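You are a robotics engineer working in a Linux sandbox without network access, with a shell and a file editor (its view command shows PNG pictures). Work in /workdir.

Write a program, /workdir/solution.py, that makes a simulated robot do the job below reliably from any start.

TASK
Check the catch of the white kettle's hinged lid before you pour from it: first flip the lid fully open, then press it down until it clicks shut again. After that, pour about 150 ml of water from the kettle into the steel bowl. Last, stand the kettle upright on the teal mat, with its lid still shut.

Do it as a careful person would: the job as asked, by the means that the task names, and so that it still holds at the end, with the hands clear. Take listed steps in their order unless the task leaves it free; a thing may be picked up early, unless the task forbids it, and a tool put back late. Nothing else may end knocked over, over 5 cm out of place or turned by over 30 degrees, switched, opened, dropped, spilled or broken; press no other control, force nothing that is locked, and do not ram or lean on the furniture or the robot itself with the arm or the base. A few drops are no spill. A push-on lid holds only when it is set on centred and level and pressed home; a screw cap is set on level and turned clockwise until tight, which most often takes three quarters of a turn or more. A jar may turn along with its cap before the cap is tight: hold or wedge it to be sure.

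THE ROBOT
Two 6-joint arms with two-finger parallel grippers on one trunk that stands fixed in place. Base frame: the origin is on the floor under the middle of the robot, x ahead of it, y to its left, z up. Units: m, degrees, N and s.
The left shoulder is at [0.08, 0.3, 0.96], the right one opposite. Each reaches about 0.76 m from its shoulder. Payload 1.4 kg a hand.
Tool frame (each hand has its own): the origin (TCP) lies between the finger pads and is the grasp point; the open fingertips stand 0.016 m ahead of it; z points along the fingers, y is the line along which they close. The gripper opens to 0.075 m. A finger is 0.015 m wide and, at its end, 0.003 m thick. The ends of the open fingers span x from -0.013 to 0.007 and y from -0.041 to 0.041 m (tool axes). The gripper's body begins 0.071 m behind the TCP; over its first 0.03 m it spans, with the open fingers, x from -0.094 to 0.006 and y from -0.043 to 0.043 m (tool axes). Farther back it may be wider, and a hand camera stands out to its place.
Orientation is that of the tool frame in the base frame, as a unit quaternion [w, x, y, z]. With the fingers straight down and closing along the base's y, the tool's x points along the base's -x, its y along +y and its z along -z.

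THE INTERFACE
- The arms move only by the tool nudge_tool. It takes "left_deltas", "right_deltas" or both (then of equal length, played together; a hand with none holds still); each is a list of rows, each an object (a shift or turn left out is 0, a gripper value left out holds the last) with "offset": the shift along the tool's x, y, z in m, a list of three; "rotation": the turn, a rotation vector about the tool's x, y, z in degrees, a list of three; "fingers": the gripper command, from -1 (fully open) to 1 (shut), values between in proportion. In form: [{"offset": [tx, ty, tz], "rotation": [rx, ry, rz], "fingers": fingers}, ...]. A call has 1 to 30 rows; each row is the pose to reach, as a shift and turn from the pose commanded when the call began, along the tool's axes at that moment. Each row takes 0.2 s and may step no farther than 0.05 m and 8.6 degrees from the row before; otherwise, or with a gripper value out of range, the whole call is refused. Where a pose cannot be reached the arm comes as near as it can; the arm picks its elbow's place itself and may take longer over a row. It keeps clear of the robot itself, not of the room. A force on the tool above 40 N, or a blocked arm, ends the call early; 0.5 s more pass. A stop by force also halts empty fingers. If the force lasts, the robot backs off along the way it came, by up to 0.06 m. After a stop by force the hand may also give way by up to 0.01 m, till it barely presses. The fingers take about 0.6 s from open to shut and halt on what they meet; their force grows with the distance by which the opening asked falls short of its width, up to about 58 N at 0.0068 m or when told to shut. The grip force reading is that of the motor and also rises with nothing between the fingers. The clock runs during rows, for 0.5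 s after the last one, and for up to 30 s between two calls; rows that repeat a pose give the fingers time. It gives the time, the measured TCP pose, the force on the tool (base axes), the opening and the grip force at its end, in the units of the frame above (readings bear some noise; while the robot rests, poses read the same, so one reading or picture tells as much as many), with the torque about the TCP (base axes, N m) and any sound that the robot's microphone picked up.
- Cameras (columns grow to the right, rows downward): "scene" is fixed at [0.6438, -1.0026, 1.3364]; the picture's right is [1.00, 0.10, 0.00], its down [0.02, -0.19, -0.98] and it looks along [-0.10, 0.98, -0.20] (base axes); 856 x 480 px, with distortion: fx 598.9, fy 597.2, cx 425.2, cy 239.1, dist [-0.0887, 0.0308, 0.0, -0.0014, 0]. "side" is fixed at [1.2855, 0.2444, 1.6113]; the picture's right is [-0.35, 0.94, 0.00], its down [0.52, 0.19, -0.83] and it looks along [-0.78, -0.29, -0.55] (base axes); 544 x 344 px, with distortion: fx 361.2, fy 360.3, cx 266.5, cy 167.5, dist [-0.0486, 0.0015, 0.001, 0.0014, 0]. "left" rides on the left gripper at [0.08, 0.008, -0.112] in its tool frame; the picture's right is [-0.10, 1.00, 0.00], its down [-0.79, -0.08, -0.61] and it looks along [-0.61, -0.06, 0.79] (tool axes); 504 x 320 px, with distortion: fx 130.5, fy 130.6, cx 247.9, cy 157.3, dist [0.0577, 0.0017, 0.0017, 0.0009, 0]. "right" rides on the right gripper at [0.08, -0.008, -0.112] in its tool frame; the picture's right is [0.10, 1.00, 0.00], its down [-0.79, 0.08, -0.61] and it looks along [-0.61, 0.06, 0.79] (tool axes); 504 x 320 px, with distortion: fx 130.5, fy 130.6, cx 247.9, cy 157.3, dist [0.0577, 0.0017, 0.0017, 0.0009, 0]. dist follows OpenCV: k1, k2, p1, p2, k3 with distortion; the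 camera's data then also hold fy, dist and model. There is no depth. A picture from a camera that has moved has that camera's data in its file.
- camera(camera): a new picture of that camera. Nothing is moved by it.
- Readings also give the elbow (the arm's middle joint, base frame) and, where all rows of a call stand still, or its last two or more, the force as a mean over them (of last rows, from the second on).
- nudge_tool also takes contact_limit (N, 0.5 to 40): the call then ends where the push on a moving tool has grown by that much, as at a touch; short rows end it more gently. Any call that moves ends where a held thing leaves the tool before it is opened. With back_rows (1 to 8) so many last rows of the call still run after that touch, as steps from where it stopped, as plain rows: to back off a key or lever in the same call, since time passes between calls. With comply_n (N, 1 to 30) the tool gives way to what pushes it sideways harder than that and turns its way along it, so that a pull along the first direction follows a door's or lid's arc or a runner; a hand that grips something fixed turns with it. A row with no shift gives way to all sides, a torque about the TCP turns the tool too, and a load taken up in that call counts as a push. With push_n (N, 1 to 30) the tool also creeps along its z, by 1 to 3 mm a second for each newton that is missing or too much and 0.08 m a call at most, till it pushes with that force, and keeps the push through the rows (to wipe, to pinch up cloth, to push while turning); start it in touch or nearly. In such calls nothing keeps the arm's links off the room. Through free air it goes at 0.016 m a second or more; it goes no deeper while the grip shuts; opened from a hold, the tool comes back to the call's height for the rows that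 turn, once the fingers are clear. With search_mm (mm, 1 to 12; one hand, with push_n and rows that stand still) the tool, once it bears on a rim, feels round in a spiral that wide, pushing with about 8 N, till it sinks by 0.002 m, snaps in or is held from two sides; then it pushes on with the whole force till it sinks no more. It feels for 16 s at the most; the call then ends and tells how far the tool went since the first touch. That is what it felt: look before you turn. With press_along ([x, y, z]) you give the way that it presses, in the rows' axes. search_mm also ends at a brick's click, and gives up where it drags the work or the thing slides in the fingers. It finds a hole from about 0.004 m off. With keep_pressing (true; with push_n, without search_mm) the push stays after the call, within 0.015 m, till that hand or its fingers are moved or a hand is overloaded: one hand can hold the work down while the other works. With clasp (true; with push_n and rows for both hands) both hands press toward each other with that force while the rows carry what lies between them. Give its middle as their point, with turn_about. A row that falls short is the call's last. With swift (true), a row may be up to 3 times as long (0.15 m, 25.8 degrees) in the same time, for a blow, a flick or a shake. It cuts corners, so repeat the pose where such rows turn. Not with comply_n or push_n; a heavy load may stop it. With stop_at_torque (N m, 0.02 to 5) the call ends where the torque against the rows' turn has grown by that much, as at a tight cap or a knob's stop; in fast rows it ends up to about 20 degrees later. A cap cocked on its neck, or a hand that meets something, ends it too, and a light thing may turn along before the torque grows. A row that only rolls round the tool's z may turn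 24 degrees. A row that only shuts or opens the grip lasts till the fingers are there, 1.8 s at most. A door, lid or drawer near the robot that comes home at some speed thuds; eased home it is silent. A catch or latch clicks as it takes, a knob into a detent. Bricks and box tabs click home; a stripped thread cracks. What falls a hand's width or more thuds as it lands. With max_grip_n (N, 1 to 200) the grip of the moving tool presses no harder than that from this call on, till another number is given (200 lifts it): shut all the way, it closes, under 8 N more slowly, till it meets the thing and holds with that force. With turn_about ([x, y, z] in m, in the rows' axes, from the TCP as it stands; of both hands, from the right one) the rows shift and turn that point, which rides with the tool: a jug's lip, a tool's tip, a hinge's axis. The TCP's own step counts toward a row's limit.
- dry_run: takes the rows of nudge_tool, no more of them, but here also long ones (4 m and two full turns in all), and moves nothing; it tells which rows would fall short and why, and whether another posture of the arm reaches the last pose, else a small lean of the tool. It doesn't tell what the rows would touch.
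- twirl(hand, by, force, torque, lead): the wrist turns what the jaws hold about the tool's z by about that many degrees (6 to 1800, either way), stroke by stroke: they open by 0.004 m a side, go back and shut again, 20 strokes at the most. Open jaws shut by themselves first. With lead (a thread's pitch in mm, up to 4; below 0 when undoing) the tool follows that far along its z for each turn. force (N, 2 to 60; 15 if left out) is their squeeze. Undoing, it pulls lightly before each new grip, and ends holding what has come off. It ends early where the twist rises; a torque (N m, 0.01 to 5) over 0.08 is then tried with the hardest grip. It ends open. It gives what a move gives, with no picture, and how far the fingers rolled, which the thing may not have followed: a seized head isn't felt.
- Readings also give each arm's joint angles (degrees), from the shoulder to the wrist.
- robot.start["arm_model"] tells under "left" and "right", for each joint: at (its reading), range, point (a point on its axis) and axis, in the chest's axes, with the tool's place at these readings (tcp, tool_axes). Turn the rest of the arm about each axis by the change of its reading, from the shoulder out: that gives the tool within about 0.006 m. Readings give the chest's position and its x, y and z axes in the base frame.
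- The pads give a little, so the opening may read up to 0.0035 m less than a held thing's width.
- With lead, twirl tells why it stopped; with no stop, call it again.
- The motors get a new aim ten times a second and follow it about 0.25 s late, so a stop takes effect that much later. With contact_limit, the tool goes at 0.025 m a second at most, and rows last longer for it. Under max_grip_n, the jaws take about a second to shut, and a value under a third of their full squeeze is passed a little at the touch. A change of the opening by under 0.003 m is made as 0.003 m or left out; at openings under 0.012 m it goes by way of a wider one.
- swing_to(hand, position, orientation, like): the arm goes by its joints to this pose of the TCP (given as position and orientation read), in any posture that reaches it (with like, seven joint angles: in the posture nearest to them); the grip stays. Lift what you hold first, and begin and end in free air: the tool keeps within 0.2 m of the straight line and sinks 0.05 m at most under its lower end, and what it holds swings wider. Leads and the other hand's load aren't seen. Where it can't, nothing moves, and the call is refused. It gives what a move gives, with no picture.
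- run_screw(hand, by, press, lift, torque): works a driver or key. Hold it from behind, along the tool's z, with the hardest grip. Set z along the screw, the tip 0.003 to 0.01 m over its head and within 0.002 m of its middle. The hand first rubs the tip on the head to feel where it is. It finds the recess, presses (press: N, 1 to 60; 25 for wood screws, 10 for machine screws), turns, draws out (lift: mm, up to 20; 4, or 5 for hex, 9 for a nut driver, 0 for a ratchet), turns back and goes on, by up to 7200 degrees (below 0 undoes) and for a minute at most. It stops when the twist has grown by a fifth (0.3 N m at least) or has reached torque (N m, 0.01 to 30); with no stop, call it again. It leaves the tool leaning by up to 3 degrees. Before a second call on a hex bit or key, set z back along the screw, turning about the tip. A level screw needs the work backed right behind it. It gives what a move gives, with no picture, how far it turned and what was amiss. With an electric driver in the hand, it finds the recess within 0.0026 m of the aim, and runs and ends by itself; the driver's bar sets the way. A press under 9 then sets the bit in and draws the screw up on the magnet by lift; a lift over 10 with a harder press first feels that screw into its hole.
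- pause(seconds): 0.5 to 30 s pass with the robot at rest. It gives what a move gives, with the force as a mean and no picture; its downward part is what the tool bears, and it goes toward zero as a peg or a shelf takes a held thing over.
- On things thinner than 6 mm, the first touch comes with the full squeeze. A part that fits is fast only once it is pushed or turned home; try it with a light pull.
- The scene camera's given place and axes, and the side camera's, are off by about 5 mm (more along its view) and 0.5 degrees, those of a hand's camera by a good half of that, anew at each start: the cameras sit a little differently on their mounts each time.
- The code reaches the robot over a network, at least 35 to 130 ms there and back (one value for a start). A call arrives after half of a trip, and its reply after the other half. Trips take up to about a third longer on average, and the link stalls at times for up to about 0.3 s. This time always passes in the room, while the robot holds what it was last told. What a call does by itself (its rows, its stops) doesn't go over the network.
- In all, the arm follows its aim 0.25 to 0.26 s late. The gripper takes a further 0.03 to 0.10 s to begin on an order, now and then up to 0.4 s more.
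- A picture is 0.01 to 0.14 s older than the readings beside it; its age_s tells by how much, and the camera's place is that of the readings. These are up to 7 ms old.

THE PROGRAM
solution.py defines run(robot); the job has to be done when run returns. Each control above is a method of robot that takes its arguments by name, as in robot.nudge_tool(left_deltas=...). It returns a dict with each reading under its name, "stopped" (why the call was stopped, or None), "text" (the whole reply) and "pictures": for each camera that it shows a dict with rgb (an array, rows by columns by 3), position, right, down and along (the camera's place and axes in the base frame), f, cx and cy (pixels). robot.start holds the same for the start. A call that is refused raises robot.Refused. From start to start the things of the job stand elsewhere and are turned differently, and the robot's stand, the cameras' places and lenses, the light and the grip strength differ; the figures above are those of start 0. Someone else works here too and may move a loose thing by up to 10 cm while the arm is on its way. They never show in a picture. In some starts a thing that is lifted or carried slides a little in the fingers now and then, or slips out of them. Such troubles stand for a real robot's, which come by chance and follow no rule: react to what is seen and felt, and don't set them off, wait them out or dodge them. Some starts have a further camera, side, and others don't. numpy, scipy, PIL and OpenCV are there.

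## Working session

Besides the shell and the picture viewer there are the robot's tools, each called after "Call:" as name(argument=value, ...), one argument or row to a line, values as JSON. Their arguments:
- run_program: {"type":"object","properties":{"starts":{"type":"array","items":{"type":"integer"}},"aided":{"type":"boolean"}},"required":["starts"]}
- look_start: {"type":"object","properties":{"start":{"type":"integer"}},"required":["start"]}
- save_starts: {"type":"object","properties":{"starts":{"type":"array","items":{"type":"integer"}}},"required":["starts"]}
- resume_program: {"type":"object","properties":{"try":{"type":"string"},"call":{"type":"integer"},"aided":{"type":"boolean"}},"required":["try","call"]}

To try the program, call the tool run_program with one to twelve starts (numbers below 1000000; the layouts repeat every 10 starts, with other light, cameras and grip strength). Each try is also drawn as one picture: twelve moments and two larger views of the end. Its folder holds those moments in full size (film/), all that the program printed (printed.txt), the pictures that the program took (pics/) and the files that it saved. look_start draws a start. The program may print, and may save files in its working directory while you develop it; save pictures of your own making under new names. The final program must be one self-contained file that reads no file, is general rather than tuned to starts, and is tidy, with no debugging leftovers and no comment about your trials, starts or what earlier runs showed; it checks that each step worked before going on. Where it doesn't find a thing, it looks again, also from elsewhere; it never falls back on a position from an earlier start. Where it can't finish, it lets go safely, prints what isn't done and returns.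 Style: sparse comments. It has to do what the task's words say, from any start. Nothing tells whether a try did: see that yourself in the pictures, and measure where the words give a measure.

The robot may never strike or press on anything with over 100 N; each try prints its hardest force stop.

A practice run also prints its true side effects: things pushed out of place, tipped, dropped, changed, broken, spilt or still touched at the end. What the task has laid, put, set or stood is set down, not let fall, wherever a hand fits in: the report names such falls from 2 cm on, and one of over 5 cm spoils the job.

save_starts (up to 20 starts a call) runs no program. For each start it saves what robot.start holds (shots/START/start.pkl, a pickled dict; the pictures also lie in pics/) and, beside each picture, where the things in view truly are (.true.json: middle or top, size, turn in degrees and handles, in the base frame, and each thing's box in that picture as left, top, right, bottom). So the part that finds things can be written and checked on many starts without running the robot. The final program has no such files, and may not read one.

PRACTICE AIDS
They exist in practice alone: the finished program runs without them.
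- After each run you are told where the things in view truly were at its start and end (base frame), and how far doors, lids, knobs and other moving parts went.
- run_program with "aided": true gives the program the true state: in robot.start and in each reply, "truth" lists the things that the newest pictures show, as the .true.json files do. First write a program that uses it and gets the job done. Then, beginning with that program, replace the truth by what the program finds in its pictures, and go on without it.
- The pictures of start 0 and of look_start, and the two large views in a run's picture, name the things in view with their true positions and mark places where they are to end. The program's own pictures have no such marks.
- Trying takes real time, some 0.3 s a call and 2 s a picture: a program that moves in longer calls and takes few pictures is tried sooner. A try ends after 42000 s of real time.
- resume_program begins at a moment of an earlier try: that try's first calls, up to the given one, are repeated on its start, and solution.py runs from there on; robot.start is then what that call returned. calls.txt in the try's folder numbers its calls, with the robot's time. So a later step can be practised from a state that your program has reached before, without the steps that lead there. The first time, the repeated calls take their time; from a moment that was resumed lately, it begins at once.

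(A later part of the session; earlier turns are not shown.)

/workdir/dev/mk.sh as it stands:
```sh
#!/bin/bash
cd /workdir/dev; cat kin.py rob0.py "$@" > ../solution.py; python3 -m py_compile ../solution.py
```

```bash
cd /workdir; wc -l src/*; cat src/mk.sh; cat src/a_geom.py
```

```text
  147 src/a_geom.py
  248 src/b_see.py
  134 src/c_arm.py
  438 src/d_job.py
    2 src/mk.sh
    4 src/x_dry.py
   67 src/x_log.py
 1040 total
#!/bin/bash
cd /workdir/src; cat a_geom.py b_see.py c_arm.py d_job.py "$@" > ../solution.py; python3 -m py_compile ../solution.py
"""Checks the kettle's lid catch, pours 150 ml into the bowl and stands the kettle on the mat.

Poses are 4 x 4 matrices. The kettle's frame has its origin under the middle of the lid and x toward the handle.
"""
import copy

import cv2
import numpy as np
from scipy.spatial.transform import Rotation

X, Y, Z = np.eye(3)
inv, norm = np.linalg.inv, np.linalg.norm

TABLE = 0.9
KNOB = np.array([-0.016, 0, 0.2205])
HINGE = np.array([0.058, 0, 0.199])
SPOUT = np.array([-0.082, 0, 0.195])
BOWL_RADIUS, BOWL_HEIGHT = 0.13, 0.125
MAT_HALF, MAT_HEIGHT = 0.0925, 0.006
STIFFNESS = np.array([80, 80, 80, 10, 10, 10])  # N m per radian, shoulder to wrist


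class Trouble(Exception):
    pass


# ---- geometry

def unit(v):
    return np.asarray(v, float) / norm(v, axis=-1, keepdims=True)


def wrap(deg):
    return (deg + 180) % 360 - 180


def radial(deg):
    a = np.radians(deg)
    return np.stack([np.cos(a), np.sin(a), np.zeros_like(a)], -1)


def heading(v):
    return np.degrees(np.arctan2(v[..., 1], v[..., 0]))


def turn(axis, deg):
    vectors = np.multiply.outer(np.radians(deg), unit(axis))
    return Rotation.from_rotvec(vectors.reshape(-1, 3)).as_matrix().reshape(vectors.shape + (3,))


def pose(R=np.eye(3), p=(0, 0, 0)):
    T = np.zeros(np.broadcast_shapes(np.shape(R)[:-2], np.shape(p)[:-1]) + (4, 4))
    T[..., :3, :3], T[..., :3, 3], T[..., 3, 3] = R, p, 1
    return T


def shift(T, d):
    return pose(T[..., :3, :3], T[..., :3, 3] + d)


def about(point, axis, deg):
    R = turn(axis, deg)
    return pose(R, point - R @ point)


def apply(T, p):
    return np.asarray(p, float) @ np.swapaxes(T[..., :3, :3], -1, -2) + (T[..., None, :3, 3] if np.ndim(p) > 1 else T[..., :3, 3])


def twist(A, B):
    return Rotation.from_matrix(np.swapaxes(A[..., :3, :3], -1, -2) @ B[..., :3, :3]).as_rotvec()


def apart(A, B):
    return norm(A[..., :3, 3] - B[..., :3, 3], axis=-1), np.degrees(norm(twist(A, B), axis=-1))


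def blend(A, B, t):
    t = np.asarray(t, float)[..., None]
    return pose(A[..., :3, :3] @ Rotation.from_rotvec(twist(A, B) * t).as_matrix(), A[..., :3, 3] * (1 - t) + B[..., :3, 3] * t)


def standing(place, yaw):
    return pose(turn(Z, yaw), place)


def yaw_of(T):
    return heading(T[..., :3, 0])


class Chain:
    """Kinematics of one arm: yaw, three pitches, wrist yaw, roll."""

    def __init__(self, start, side):
        model, used = start["arm_model"][side], [0, 1, 3, 4, 5, 6]
        chest = pose(np.array(start["chest axes"]).T, start["chest position"])
        self.at = np.array(model["at"])[used]
        self.low, self.high = np.array(model["range"])[used].T
        self.points = apply(chest, np.array(model["point"])[used])
        self.axes = unit(np.array(model["axis"])[used] @ chest[:3, :3].T)
        self.tool = chest @ pose(Rotation.from_matrix(np.array(model["tool_axes"]).T).as_matrix(), model["tcp"])
        P, A, self.square = self.lines(np.array([0, 0, 90, 90, 90, 0.]))
        wrist = np.array([P[5][0], P[5][1], P[4][2]])
        self.wrist = apply(inv(self.square), wrist)
        self.signs = np.sign([A[0][2], A[4][0], A[5][2]])
        self.base, self.shoulder = P[0], P[1] - P[0]
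        self.upper, self.fore, self.neck = norm(P[2] - P[1]), norm(P[3] - P[2]), norm(wrist - P[3])
        self.crook = np.degrees(np.arctan2(P[3][2] - P[2][2], P[3][0] - P[2][0]))

    def lines(self, q):
        """A point and the direction of each joint's axis, and the tool's pose."""
        T, points, axes = np.eye(4), [], []
        for i, (point, axis) in enumerate(zip(self.points, self.axes)):
            T = T @ about(point, axis, q[..., i] - self.at[i])
            points.append(apply(T, point))
            axes.append(T[..., :3, :3] @ axis)
        return points, axes, T @ self.tool

    def forward(self, q):
        return self.lines(np.asarray(q, float))[2]

    def inverse(self, T):
        w = apply(T, self.wrist) - self.base
        R = turn(Z, -heading(w)) @ T[..., :3, :3]
        pitch = np.degrees(np.arctan2(R[..., 0, 2], R[..., 2, 2])) % 360
        side = np.degrees(np.arcsin(np.clip(R[..., 1, 2], -1, 1)))
        roll = yaw_of(turn(X, -side) @ turn(Y, 180 - pitch) @ R @ self.square[:3, :3].T)
        r = norm(w[..., :2], axis=-1) - self.shoulder[0] - self.neck * np.sin(np.radians(pitch))
        h = w[..., 2] - self.shoulder[2] - self.neck * np.cos(np.radians(pitch))
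        bend = np.arccos(np.clip((r * r + h * h - self.upper ** 2 - self.fore ** 2) / (2 * self.upper * self.fore), -1, 1))
        lean = np.degrees(np.arctan2(r, h) - np.arctan2(self.fore * np.sin(bend), self.upper + self.fore * np.cos(bend)))
        elbow = np.degrees(bend) + self.crook
        return np.stack([heading(w) * self.signs[0], lean, elbow, wrap(pitch - lean - elbow),
                         90 + side * self.signs[1], roll * self.signs[2]], -1)

    def sag(self, q, force, point):
        """How far each joint gives, in degrees, under a force (base axes) at a point (tool axes)."""
        points, axes, T = self.lines(q)
        torques = [np.sum(a * np.cross(apply(T, point) - p, force), -1) for p, a in zip(points, axes)]
        return np.degrees(np.stack(torques, -1) / STIFFNESS)

    def margin(self, T, force=None, point=None):
        """Degrees left to the nearest joint limit or to a stretched elbow, also for the command that bears a force."""
        q = self.inverse(T)
        postures = np.array([q] if force is None else [q, q - self.sag(q, force, point)])
        limits = np.minimum(postures - self.low, self.high - postures).min(-1)
        return np.minimum(limits, (postures[..., 2] - self.crook - 20) / 2).min(0)
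```

```bash
cd /workdir; cat src/b_see.py
```

```text
# ---- seeing: known outlines are fitted to the edges in a picture

class View:
    """A picture with its camera; T takes camera coordinates to the base frame."""

    def __init__(self, picture):
        self.rgb = np.asarray(picture["rgb"], np.float32)[..., :3]
        axes = np.array([picture["right"], picture["down"], picture["along"]], float).T
        self.T = pose(Rotation.from_matrix(axes).as_matrix(), picture["position"])
        self.focal = np.array([picture["f"], picture.get("fy", picture["f"])])
        self.centre = np.array([picture["cx"], picture["cy"]])
        self.distortion = picture.get("dist", [0] * 5)
        self.size = np.array(self.rgb.shape[1::-1])
        gray = cv2.GaussianBlur(self.rgb.mean(2), (0, 0), 0.6)
        self.gray = gray / np.float32(np.percentile(gray, 90))
        self.mask = np.zeros(gray.shape, np.uint8)

    def project(self, P):
        P = (P - self.T[:3, 3]) @ self.T[:3, :3]
        x, y = np.moveaxis(P[..., :2] / np.maximum(P[..., 2:], 1e-3), -1, 0)
        k1, k2, p1, p2, k3 = self.distortion
        r2 = np.minimum(x * x + y * y, 9 if k1 > 0 else 2.5)
        k = 1 + r2 * (k1 + r2 * (k2 + r2 * k3))
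        bent = [x * k + 2 * p1 * x * y + p2 * (r2 + 2 * x * x), y * k + p1 * (r2 + 2 * y * y) + 2 * p2 * x * y]
        return np.stack(bent, -1) * self.focal + self.centre

    def shows(self, P):
        uv = self.project(P)
        ahead = (P - self.T[:3, 3]) @ self.T[:3, 2] > 0.02
        return ahead & np.all((uv > 3) & (uv < self.size - 4), -1) & (sample(self.mask, uv) == 0)

    def hide_gripper(self, tool, opening):
        blocks = [[(x, y, z) for x in (-0.094, 0.006) for y in (-0.045, 0.045) for z in (-0.097, -0.069)],
                  [0.03 * e + (-0.044, 0, z) for e in radial(np.arange(0, 360, 20)) for z in (-0.09, -0.14)]]
        finger = np.array([(0.003, 0, 0.017), (-0.011, 0, 0.017), (0.003, 0.004, 0.017), (-0.011, 0.004, 0.017),
                           (0.008, 0, -0.07), (0.008, 0.028, -0.065), (-0.09, 0, -0.06), (-0.09, 0.025, -0.06)])
        blocks += [(finger + opening / 2 * Y) * [1, s, 1] for s in (1, -1)]
        for block in blocks:
            corners = self.project(apply(tool, block)).round().astype(np.int32)
            cv2.fillConvexPoly(self.mask, cv2.convexHull(corners), 255)
        self.mask = cv2.dilate(self.mask, np.ones((9, 9), np.uint8))


def sample(image, uv):
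    flat = np.asarray(uv, np.float32).reshape(-1, 2)
    grid = np.concatenate([flat, np.zeros((1024 - len(flat) % 1024, 2), np.float32)]).reshape(-1, 1024, 2)
    values = cv2.remap(image, grid, None, cv2.INTER_LINEAR, borderMode=cv2.BORDER_REPLICATE)
    return values.reshape((-1,) + image.shape[2:])[:len(flat)].reshape(uv.shape[:-1] + image.shape[2:])


def edges(points, across, polarity):
    """Outline samples as rows: point, direction across the edge, and 1 if brighter that way, -1 if darker, else 0."""
    return np.column_stack([points, unit(np.broadcast_to(across, points.shape)), np.full(len(points), polarity)])


def ring(radius, height, eye, polarity, toward, angles):
    """A level circle; toward is the way across it, as a radial and an upward part."""
    e = radial(angles)
    points = e * radius + height * Z
    across = np.cross(np.cross(Z, e), eye - points)
    return edges(points, across * np.sign(np.sum(across * (toward[0] * e + toward[1] * Z), 1, keepdims=True) + 1e-12), polarity)


def limb(r, z, eye, polarity, centre=np.zeros(3)):
    """The silhouette of a body of revolution with this profile."""
    eye = eye - centre
    nr, nz = unit(np.column_stack([np.gradient(z), -np.gradient(r)])).T
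    cos = (nr * r + nz * (z - eye[2])) / (nr * norm(eye[:2]) + 1e-9)
    r, z, nr, nz, cos = (v[np.abs(cos) < 1, None] for v in (r, z, nr, nz, cos))
    sides = [radial(heading(eye) + s * np.degrees(np.arccos(cos[:, 0]))) for s in (1, -1)]
    return np.concatenate([edges(e * r + z * Z + centre, e * nr + nz * Z, polarity) for e in sides])


def tube(line, radius, eye):
    along, sight = unit(np.gradient(line, axis=0)), eye - line
    toward = sight - along * np.sum(sight * along, 1, keepdims=True)
    distance = norm(toward, axis=1, keepdims=True)
    sideways, k = unit(np.cross(along, sight)), np.minimum(radius / distance, 0.9)
    keep = distance[:, 0] > 0.45 * norm(sight, axis=1)
    normals = [s * np.sqrt(1 - k * k) * sideways + k * toward / distance for s in (1, -1)]
    return np.concatenate([edges((line + radius * n)[keep], n[keep], 1) for n in normals])


def handle_line():
    corners = np.array([(0.063, 0, 0.1764), (0.12, 0, 0.18), (0.1288, 0, 0.0489), (0.076, 0, 0.034)])
    t = np.linspace(0, 1, 6)[:, None]
    upper, lower = [(1 - t) ** 2 * c * unit(a - b) + t * t * c * unit(d - b) + b
                    for a, b, d, c in [(*corners[:3], 0.031), (*corners[1:], 0.028)]]
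    return np.concatenate([np.linspace(corners[0], upper[0], 6)[1:-1], upper, np.linspace(upper[-1], lower[0], 14)[1:-1],
                           lower, np.linspace(lower[-1], corners[3], 5)[1:-1]])


HANDLE = handle_line()


def wall(z):
    return np.polyval(np.polyfit([0.02, 0.1, 0.18], [0.0776, 0.0703, 0.0606], 2), z)


def unhidden(E, eye, handle):
    P = E[:, :3]
    sight = unit(eye - P)
    Q = P[:, None] + sight[:, None] * np.arange(0.006, 0.2, 0.006)[:, None]
    r, z = norm(Q[..., :2], axis=-1), Q[..., 2]
    hidden = np.any((z > 0.001) & (z < 0.209 - 0.012 * (r / 0.058) ** 2) & (r < wall(np.clip(z, 0.02, 0.18)) - 0.0015), 1)
    if handle:
        v = HANDLE - P[:, None]
        t = np.sum(v * sight[:, None], 2)
        hidden |= np.any((t > 0.012) & (np.sum(v * v, 2) - t * t < 0.0115 ** 2), 1)
    return E[~hidden]


def round_parts(eye, step, gap):
    """The kettle's wall, foot and lid, leaving out this many degrees to both sides of the spout."""
    angles = np.arange(0, 360, step)
    top = angles[np.abs(angles - 180) >= gap]
    z, dome, e = np.arange(0.025, 0.166, step * 0.0016), np.linspace(1, 0.1, 30), radial(top)
    sight = eye - (0.0579 * e + 0.2 * Z)
    far = (np.sum(sight * e, 1) < 0) & (np.sum(sight * (0.42 * e + Z), 1) > 0)
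    return [limb(wall(z), z, eye, 0), ring(0.0792, 0, eye, 1, (1, -1), angles), ring(0.0776, 0.0134, eye, 1, (0, 1), angles),
            ring(0.0583, 0.193, eye, -1, (0, 1), top), ring(0.0579, 0.2, eye, 1, (1, 1), top)[far],
            limb(0.0579 * dome, 0.2104 - 0.0104 * dome ** 2, eye, 1)]


def round_outline(eye):
    return unhidden(np.concatenate(round_parts(eye, 9, 0)), eye, False)


def kettle_outline(eye):
    head, z = np.radians(np.linspace(-80, 85, 12)), np.linspace(0.04, 0.143, 10)
    parts = round_parts(eye, 5, 40) + [tube(HANDLE, 0.0108, eye)]
    parts.append(limb(0.0117 * np.cos(head) ** 0.6, 0.2194 + 0.0049 * np.sin(head), eye, 1, KNOB * X))
    for e, s in ((radial(-113.1), -1), (radial(-92.5), 1)):  # the sides of the gauge
        if unit(eye - 0.07 * e - 0.1 * Z) @ e > 0.35:
            parts.append(edges(np.outer(wall(z) + 0.0005, e) + np.outer(z, Z), s * np.cross(Z, e), 1))
    return unhidden(np.concatenate(parts), eye, True)


def bowl_outline(eye):
    angles, z = np.arange(0, 360, 5), np.linspace(0.002, 0.11, 24)
    r = np.interp(z, [0, 0.012, 0.03, 0.042, 0.055, 0.07, 0.085, 0.1, 0.112],
                  [0.0563, 0.0696, 0.0882, 0.0986, 0.1065, 0.1128, 0.1172, 0.1195, 0.1207])
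    facing = radial(angles) @ radial(heading(eye))
    return np.concatenate([ring(BOWL_RADIUS, 0.1235, eye, 0, (1, 0), angles), limb(r, z, eye, 0),
                           ring(0.1229, 0.12, eye, 0, (1, 0), angles[facing < 0.3]), ring(0.0563, 0, eye, 0, (1, 0), angles[facing > 0.6])])


def mat_outline(eye):
    return np.concatenate([edges(n * MAT_HALF + np.outer(np.linspace(-0.075, 0.075, 16), np.cross(Z, n))
                                 + Z * MAT_HEIGHT * (eye @ n < MAT_HALF), n, -1) for n in radial(np.arange(4) * 90)])


def match(view, T, outline, reach):
    """Looks across each sample in view for an edge. Gives the points, the normals in the picture,
    the edges' offsets and the offsets to be tolerated (pixels), and the edges' strengths."""
    E = outline(apply(inv(T), view.T[:3, 3]))
    E = E[view.shows(apply(T, E[:, :3]))]
    P = apply(T, E[:, :3])
    uv = view.project(P)
    per_metre = (view.project(P + 1e-4 * E[:, 3:6] @ T[:3, :3].T) - uv) / 1e-4 + 1e-9
    n = unit(per_metre)
    slack = np.hypot(0.65, 0.0005 * norm(per_metre, axis=1))
    steps = np.arange(-reach - 1.5, reach + 1.51, 0.5)
    grid = uv[:, None, None] + steps[:, None, None] * n[:, None, None] + np.array([[-1], [0], [1]]) * (n[:, ::-1] * [1, -1])[:, None, None]
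    line = sample(view.gray, grid).mean(2)
    g = line[:, 4:] - line[:, :-4]
    g = np.where(E[:, 6:] == 0, np.abs(g), g * E[:, 6:])
    left, g, right, steps = g[:, :-2], g[:, 1:-1], g[:, 2:], steps[3:-3]
    peak = (g >= right) & (g > left)
    best = np.arange(len(P)), np.argmax(np.where(peak, np.minimum(g, 0.2) * np.exp(-0.7 * (steps / reach) ** 2), -1), 1)
    offset = steps[best[1]] + 0.25 * np.clip((left - right) / (left - 2 * g + right - 1e-9), -1, 1)[best]
    return P, n, offset, slack, (np.clip((g - 0.015) / 0.07, 0, 1) * peak)[best]


def fit(view, outline, prior, spread, reaches, nudge=np.zeros(3), pivot=(0, 0, 0.1)):
    """Refines a pose, whose spread is given in its own axes (m, degrees). Gives it with the share of the outline found."""
    spread = np.array(spread) * np.r_[1, 1, 1, np.radians([1, 1, 1])]

    def at(x):
        return prior @ pose(p=pivot) @ pose(Rotation.from_rotvec(x[3:]).as_matrix(), x[:3]) @ inv(pose(p=pivot))

    x = np.r_[nudge, 0, 0, 0]
    for reach in reaches:
        P, n, offset, slack, strength = match(view, at(x), outline, reach)
        if len(P) < 20:
            return at(x), 0
        own, uv = apply(inv(at(x)), P), view.project(P)
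        J = np.stack([np.sum((view.project(apply(at(x + d), own)) - uv) * n, 1) / 1e-5 for d in np.eye(6) * 1e-5], 1)
        step = np.zeros(6)
        for scale in np.array([0.8, 0.5, 0.3, 0.3]) * reach:
            weight = 0.15 * strength / slack ** 2 / (1 + ((offset - J @ step) / np.maximum(scale, slack)) ** 2) ** 2
            step = np.linalg.solve((J.T * weight) @ J + np.diag(spread ** -2), (J.T * weight) @ offset - x / spread ** 2)
        x = x + step
    return at(x), np.mean(strength * np.exp(-0.5 * ((offset - J @ step) / slack) ** 2))


def best_of(fits):
    return max(fits, key=lambda f: f[1])


def yaw_scores(view, T, yaws):
    """How well the kettle's outline agrees with the picture when it is turned about the axis of T."""
    scores = []
    for yaw in yaws:
        _, _, offset, slack, strength = match(view, T @ standing((0, 0, 0), yaw - yaw_of(T)), kettle_outline, 4)
        scores.append(np.sum(strength * np.exp(-0.1 * (offset / slack) ** 2) - 0.35))
    return np.array(scores)


PLACES = np.array([(x, y, TABLE) for x in np.arange(0.3, 0.95, 0.008) for y in np.arange(-0.6, 0.6, 0.008)])
FIXED_SPREAD = [0.02, 0.02, 0.012, 0.5, 0.5, 8]


def find_round(view, outline):
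    """Searches the table for an upright body of revolution."""
    eye = view.T[:3, 3] - PLACES
    E = outline(np.array([np.median(norm(eye[:, :2], axis=1)), 0, eye[0, 2]]))
    T = standing(PLACES, heading(eye))
    P = apply(T, E[:, :3])
    uv = view.project(P)
    n = unit(view.project(apply(T, E[:, :3] + 1e-4 * E[:, 3:6])) - uv + 1e-12)
    soft = np.log(cv2.GaussianBlur(view.gray, (0, 0), 1.8) + 0.15)
    slope = sample(np.dstack([cv2.Sobel(soft, -1, 1, 0), cv2.Sobel(soft, -1, 0, 1)]) / 8, uv)
    across, along = np.sum(slope * n, -1), np.abs(np.sum(slope * n[..., ::-1] * [1, -1], -1))
    evidence = np.where(E[:, 6] == 0, (np.abs(across) - 0.7 * along) / 0.03, (across * E[:, 6] - 0.7 * along) / 0.08)
    score = np.mean(np.clip(evidence, -0.3, 1) * view.shows(P), 1)
    fits = []
    for _ in range(4):
        place = PLACES[np.argmax(score)]
        score[norm(PLACES - place, axis=1) < 0.04] = -1
        fits.append(fit(view, outline, pose(p=place), FIXED_SPREAD, (6, 4, 3, 2, 2)))
    return best_of(fits)


def find_mat(view):
    r, g, b = [c / np.median(c) for c in cv2.GaussianBlur(view.rgb, (0, 0), 0.7).transpose(2, 0, 1)]
    view = copy.copy(view)
    view.gray = np.clip(((g + b) / 2 - r - np.abs(g - b)) / (g + b + 0.1), 0, 0.3).astype(np.float32) * 1.5
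    disc = np.concatenate([radial(np.arange(0, 360, 1.2 / radius)) * radius for radius in (0.03, 0.06, 0.088)])
    P = PLACES[:, None] + disc
    cover = np.mean((sample(view.gray, view.project(P)) > 0.2) & view.shows(P), 1)
    place = PLACES[norm(PLACES - PLACES[np.argmax(cover)], axis=1) < 0.08]
    place = place[cover[norm(PLACES - PLACES[np.argmax(cover)], axis=1) < 0.08] > cover.max() - 0.03].mean(0)
    T, score = best_of([fit(view, mat_outline, standing(place, yaw), [0.03, 0.03, 0.002, 0.3, 0.3, 15], (12, 8, 6, 4, 3, 2), pivot=(0, 0, 0))
                        for yaw in range(0, 90, 15)])
    return T, score * (cover.max() > 0.4)
```

```bash
cd /workdir; cat src/c_arm.py src/x_log.py src/x_dry.py
```

```text
# ---- moving

class Link:
    """The robot with its newest readings and the sounds heard so far."""

    def __init__(self, robot):
        self.robot, self.reply, self.clicks = robot, robot.start, 0

    def call(self, name, **arguments):
        try:
            self.reply = getattr(self.robot, name)(**arguments)
        except self.robot.Refused as refusal:
            raise Trouble(f"a move was refused ({refusal})") from refusal
        self.clicks += "click" in self.reply["text"].lower()
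        return self.reply

    def view(self, camera):
        return View(self.robot.camera(camera=camera)["pictures"][camera])


class Arm:
    """One arm. The goal is where the tool should read; the command leads it by the give of the soft joints."""

    def __init__(self, link, side):
        self.link, self.side = link, side
        self.chain = Chain(link.robot.start, side)
        self.command = self.goal = self.now
        self.bias, self.force, self.point = np.zeros(6), np.zeros(3), np.zeros(3)

    def read(self, name):
        return self.link.reply[f"{self.side}_{name}"]

    @property
    def now(self):
        return pose(Rotation.from_quat(np.roll(self.read("orientation"), -1)).as_matrix(), self.read("position"))

    @property
    def opening(self):
        return self.read("finger_gap")

    def load(self, point):
        """The weight at a point of the tool that explains the wrist's sag, friction and all."""
        q = self.chain.inverse(self.now)
        return (q - self.chain.inverse(self.command))[3] / self.chain.sag(q, -Z, point)[3]

    def aim(self, T, force, point, extra=0):
        q = self.chain.inverse(T)
        q = q - self.chain.sag(q, force, point) + self.bias + extra
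        return self.chain.forward(np.clip(q, self.chain.low + 0.3, self.chain.high - 0.3))

    def check(self, reply):
        if reply["stopped"] or "out of reach" in reply["text"]:
            self.command = self.goal = self.now
            self.bias, self.force = np.zeros(6), np.zeros(3)
            raise Trouble(f"the {self.side} arm was stopped ({reply['stopped'] or 'out of reach'})")

    def rows(self, poses, fingers=None, **options):
        for first in range(0, len(poses), 30):
            part = np.array(poses[first:first + 30])
            rows = [{"offset": offset.tolist(), "rotation": np.degrees(rotation).tolist(), **({} if fingers is None else {"fingers": fingers})}
                    for offset, rotation in zip(apply(inv(self.command), part[:, :3, 3]), twist(self.command, part))]
            reply = self.link.call("nudge_tool", **{self.side + "_deltas": rows}, **options)
            self.command = part[-1]
            self.check(reply)

    def hop(self, T):
        reply = self.link.call("swing_to", hand=self.side, position=T[:3, 3].tolist(), like=np.insert(self.chain.inverse(T), 2, 0).tolist(),
                               orientation=np.roll(Rotation.from_matrix(T[:3, :3]).as_quat(), 1).tolist())
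        self.command = T
        self.check(reply)

    def way(self, targets, by_joints=False):
        stops, t = [self.goal, *targets], np.linspace(0, 1, 21)[1:]
        if by_joints:
            q = self.chain.inverse(np.array(stops))
            return self.chain.forward(np.concatenate([a + np.outer(t, b - a) for a, b in zip(q, q[1:])]))
        return np.concatenate([blend(A, B, t) for A, B in zip(stops, stops[1:])])

    def go(self, *targets, force=None, point=None, by_joints=False, step=0.03, fingers=None):
        """Moves through the targets while the force borne changes evenly to the one given."""
        force = self.force if force is None else force
        self.point = self.point if point is None else point
        way = self.way(targets, by_joints)
        forces = self.force + np.outer(np.linspace(0, 1, len(way) + 1)[1:], force - self.force)
        aims = np.concatenate([[self.command], self.aim(way, forces, self.point)])
        distance, angle = apart(aims[:-1], aims[1:])
        length = np.r_[0, np.cumsum(np.maximum(distance, angle / 200) / step + 1e-9)]
        at = np.interp(np.linspace(0, length[-1], int(np.ceil(length[-1])) + 1)[1:], length, np.arange(len(length)))
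        k = np.minimum(at.astype(int), len(length) - 2)
        poses = blend(aims[k], aims[k + 1], at - k)
        self.goal, self.force = way[-1], force
        # Rows that end with a large lead count as blocked, so a loaded arm goes in short swings.
        if np.abs(self.chain.inverse(self.goal) - self.chain.inverse(poses[-1])).max() < 6 and step < 0.04:
            self.rows(poses, fingers)
        else:
            for T in poses:
                self.hop(T)

    def settle(self, target, tolerance=0.002, **options):
        self.go(target, **options)
        for _ in range(4):
            distance, angle = apart(self.goal, self.now)
            if distance < tolerance and angle < 700 * tolerance:
                break
            error = self.chain.inverse(self.goal) - self.chain.inverse(self.now)
            self.bias = np.clip(self.bias + 0.8 * error, -4, 4)
            self.go(self.goal)

    def grip(self, fingers, **options):
        self.rows([self.command] * 2, fingers, **options)

    def relax(self):
        """Stays where the hand is and stops pushing."""
        self.bias = np.zeros(6)
        self.go(self.now, force=np.zeros(3))

    def view(self):
        view = self.link.view(self.side)
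        view.hide_gripper(self.now, self.opening)
        return view


HAND = np.array([(-0.005, 0, -0.005, 0.03), (-0.025, 0, -0.05, 0.045), (-0.044, 0, -0.09, 0.06), (-0.044, 0, -0.166, 0.05),
                 (0.03, 0, -0.115, 0.025), (0.075, 0, -0.115, 0.03)])
BODY = np.array([(*(r * e + z * Z), 0) for e in radial(np.arange(0, 360, 30)) for r, z in ((0.08, 0), (0.07, 0.1), (0.06, 0.2))]
                + [(*SPOUT, 0), (0.055, -0.095, 0.02, 0.015), (0.125, 0, 0.04, 0.012)])


def clearance(T, balls, place, radius, height):
    """The distance from balls (middle, radius) that ride on T to an upright cylinder."""
    P = apply(T, balls[:, :3]) - place
    return np.min(np.hypot(np.maximum(norm(P[..., :2], axis=-1) - radius, 0), np.maximum(P[..., 2] - height, 0)) - balls[:, 3], -1)


# ======== dev only
import time, pickle, sys, traceback
np.set_printoptions(precision=4, suppress=True, linewidth=200)
T0 = time.time(); SHOTS = []; TRUTH = {}
def f(v, n=3): return np.array2string(np.asarray(v, float), precision=n, floatmode='fixed', suppress_small=True)
def tstr():
    s = ''
    if 'kettle lid' in TRUTH: s += f" lid {TRUTH['kettle lid']['now']} {TRUTH['kettle lid']['centre']}"
    if 'kettle' in TRUTH: k = TRUTH['kettle']; s += f" yaw {k['yaw']} tilt {k['tilt']} foot {k['foot_top_z'][0]}"
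    return s
def say(link, *a): print(f"[{link.reply['time_s']:6.1f} {time.time()-T0:5.0f} #{getattr(link,'n',0)}]", *a, flush=True)
_call = Link.call
def call(self, name, **kw):
    r = _call(self, name, **kw); self.n = getattr(self, 'n', 0) + 1
    ex = [l for l in r['text'].split('\n') if l and not l.startswith(('left_', 'right_', 'time_s', 'chest', 'left joints', 'right joints', 'stops so far'))]
    if ex: say(self, '>>', name, ex)
    return r
Link.call = call
def view(self, camera):
    r = self.robot.camera(camera=camera); self.n = getattr(self, 'n', 0) + 1
    TRUTH.clear(); TRUTH.update({t['name']: t for t in r.get('truth') or []}); self.last = dict(camera=camera, n=self.n, truth=r.get('truth'))
    return View(r['pictures'][camera])
Link.view = view
_fit = fit; BEST = [0]
def fit(*a, **k):
    r = _fit(*a, **k); BEST[0] = max(BEST[0], r[1]); return r
def wrapm(cls, name, after):
    old = getattr(cls, name)
    def new(self, *a, **k):
        BEST[0] = 0
        try: r = old(self, *a, **k)
        except Trouble as e:
            say(self.link, 'TROUBLE in', name, e, 'best', round(BEST[0], 2), tstr()); raise
        after(self, r, *a, **k); return r
    setattr(cls, name, new)
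def keep(self, arm, K, prior, tag):
    SHOTS.append(dict(self.link.last, tool=arm.now, gap=arm.opening, K=K, prior=prior, tag=tag)); pickle.dump(SHOTS, open('shots.pkl', 'wb'))
def a_sight(self, T, arm, K, *a, **k):
    keep(self, arm, T, K, 'sight'); rel = inv(T) @ arm.now
    say(self.link, '  sight', arm.side[0], round(BEST[0], 2), 'K', f(T[:3, 3]), 'yaw', round(yaw_of(T)), 'up', f(T[:2, 2], 2), 'tool', f(rel[:3, 3]), tstr())
wrapm(Job, 'sight', a_sight)
def a_grip(self, r):
    arm = self.holder; K = arm.now @ inv(self.held); keep(self, arm, K, K, 'grip')
    say(self.link, '  grip', arm.side[0], round(BEST[0], 2), arm.opening, 'held', f(self.held[:3, 3]), f(self.held[:3, 2], 2), 'com', f(apply(inv(self.held), [0.008, 0, 0.08]), 4), 'K', f(K[:3, 3]), 'up', f(K[:3, 2], 2), 'W', round(self.weight, 2), tstr())
wrapm(Job, 'look_at_grip', a_grip)
wrapm(Job, 'find', lambda self, r, name, *a: say(self.link, 'find', name, f(r[0]), [round(x[2], 2) for x in r[1]], tstr() if name == 'kettle' else ''))
wrapm(Job, 'find_kettle', lambda self, r, *a: say(self.link, '   yaw', round(yaw_of(self.kettle))))
wrapm(Job, 'plan_stroke', lambda self, r, K: say(self.link, 'stroke', r, 'margin', self.working_margin(K)))
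wrapm(Job, 'plan_pour', lambda self, r: say(self.link, 'pour az', r))
wrapm(Job, 'plan_stand', lambda self, r, arm: say(self.link, 'stand', arm.side, round(yaw_of(r[0])), round(r[1], 1)))
def peek(self, tag):
    self.link.view('scene'); L, R = self.left, self.right
    say(self.link, tag, 'gaps', L.opening, R.opening, 'errL', f((L.now - L.goal)[:3, 3] * 1000, 0), 'errR', f((R.now - R.goal)[:3, 3] * 1000, 0), 'F', f(L.force, 0), f(R.force, 0), tstr())
wrapm(Job, 'pull_catch', lambda self, r, K: peek(self, 'popped'))
wrapm(Job, 'swing_lid', lambda self, r, K, knob, to: peek(self, f'swung {to} est {self.lid_angle(K, knob):.1f}'))
wrapm(Job, 'press_lid', lambda self, r: peek(self, f'pressed {r}'))
for _n in ('take_knob', 'take_handle', 'lift', 'set_down', 'withdraw', 'hand_over', 'check_lid', 'pour', 'stand_on_mat'):
    wrapm(Job, _n, lambda self, r, *a, _n=_n: say(self.link, '==', _n, 'gaps', self.left.opening, self.right.opening))
_go = Arm.go
def go(self, *t, **k):
    _go(self, *t, **k)
    if k.get('force') is not None and len(t) == 1 and not k.get('step', 0) == 0.045:
        q = self.chain.inverse(self.now)
        say(self.link, '     go', self.side[0], 'F', round(self.force[2], 1), 'at', f(self.now[:3, 3], 4), 'err', f((self.now - self.goal)[:3, 3] * 1000, 0), 'lag', f(q - self.chain.inverse(self.command), 1), self.opening)
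Arm.go = go
def dose(self, at):
    self.planned = self.held
    say(self.link, 'weigh', f([self.weigh(at(45), at(45), 45) for i in range(6)], 2)); self.look_at_grip()
Job.dose = dose
```

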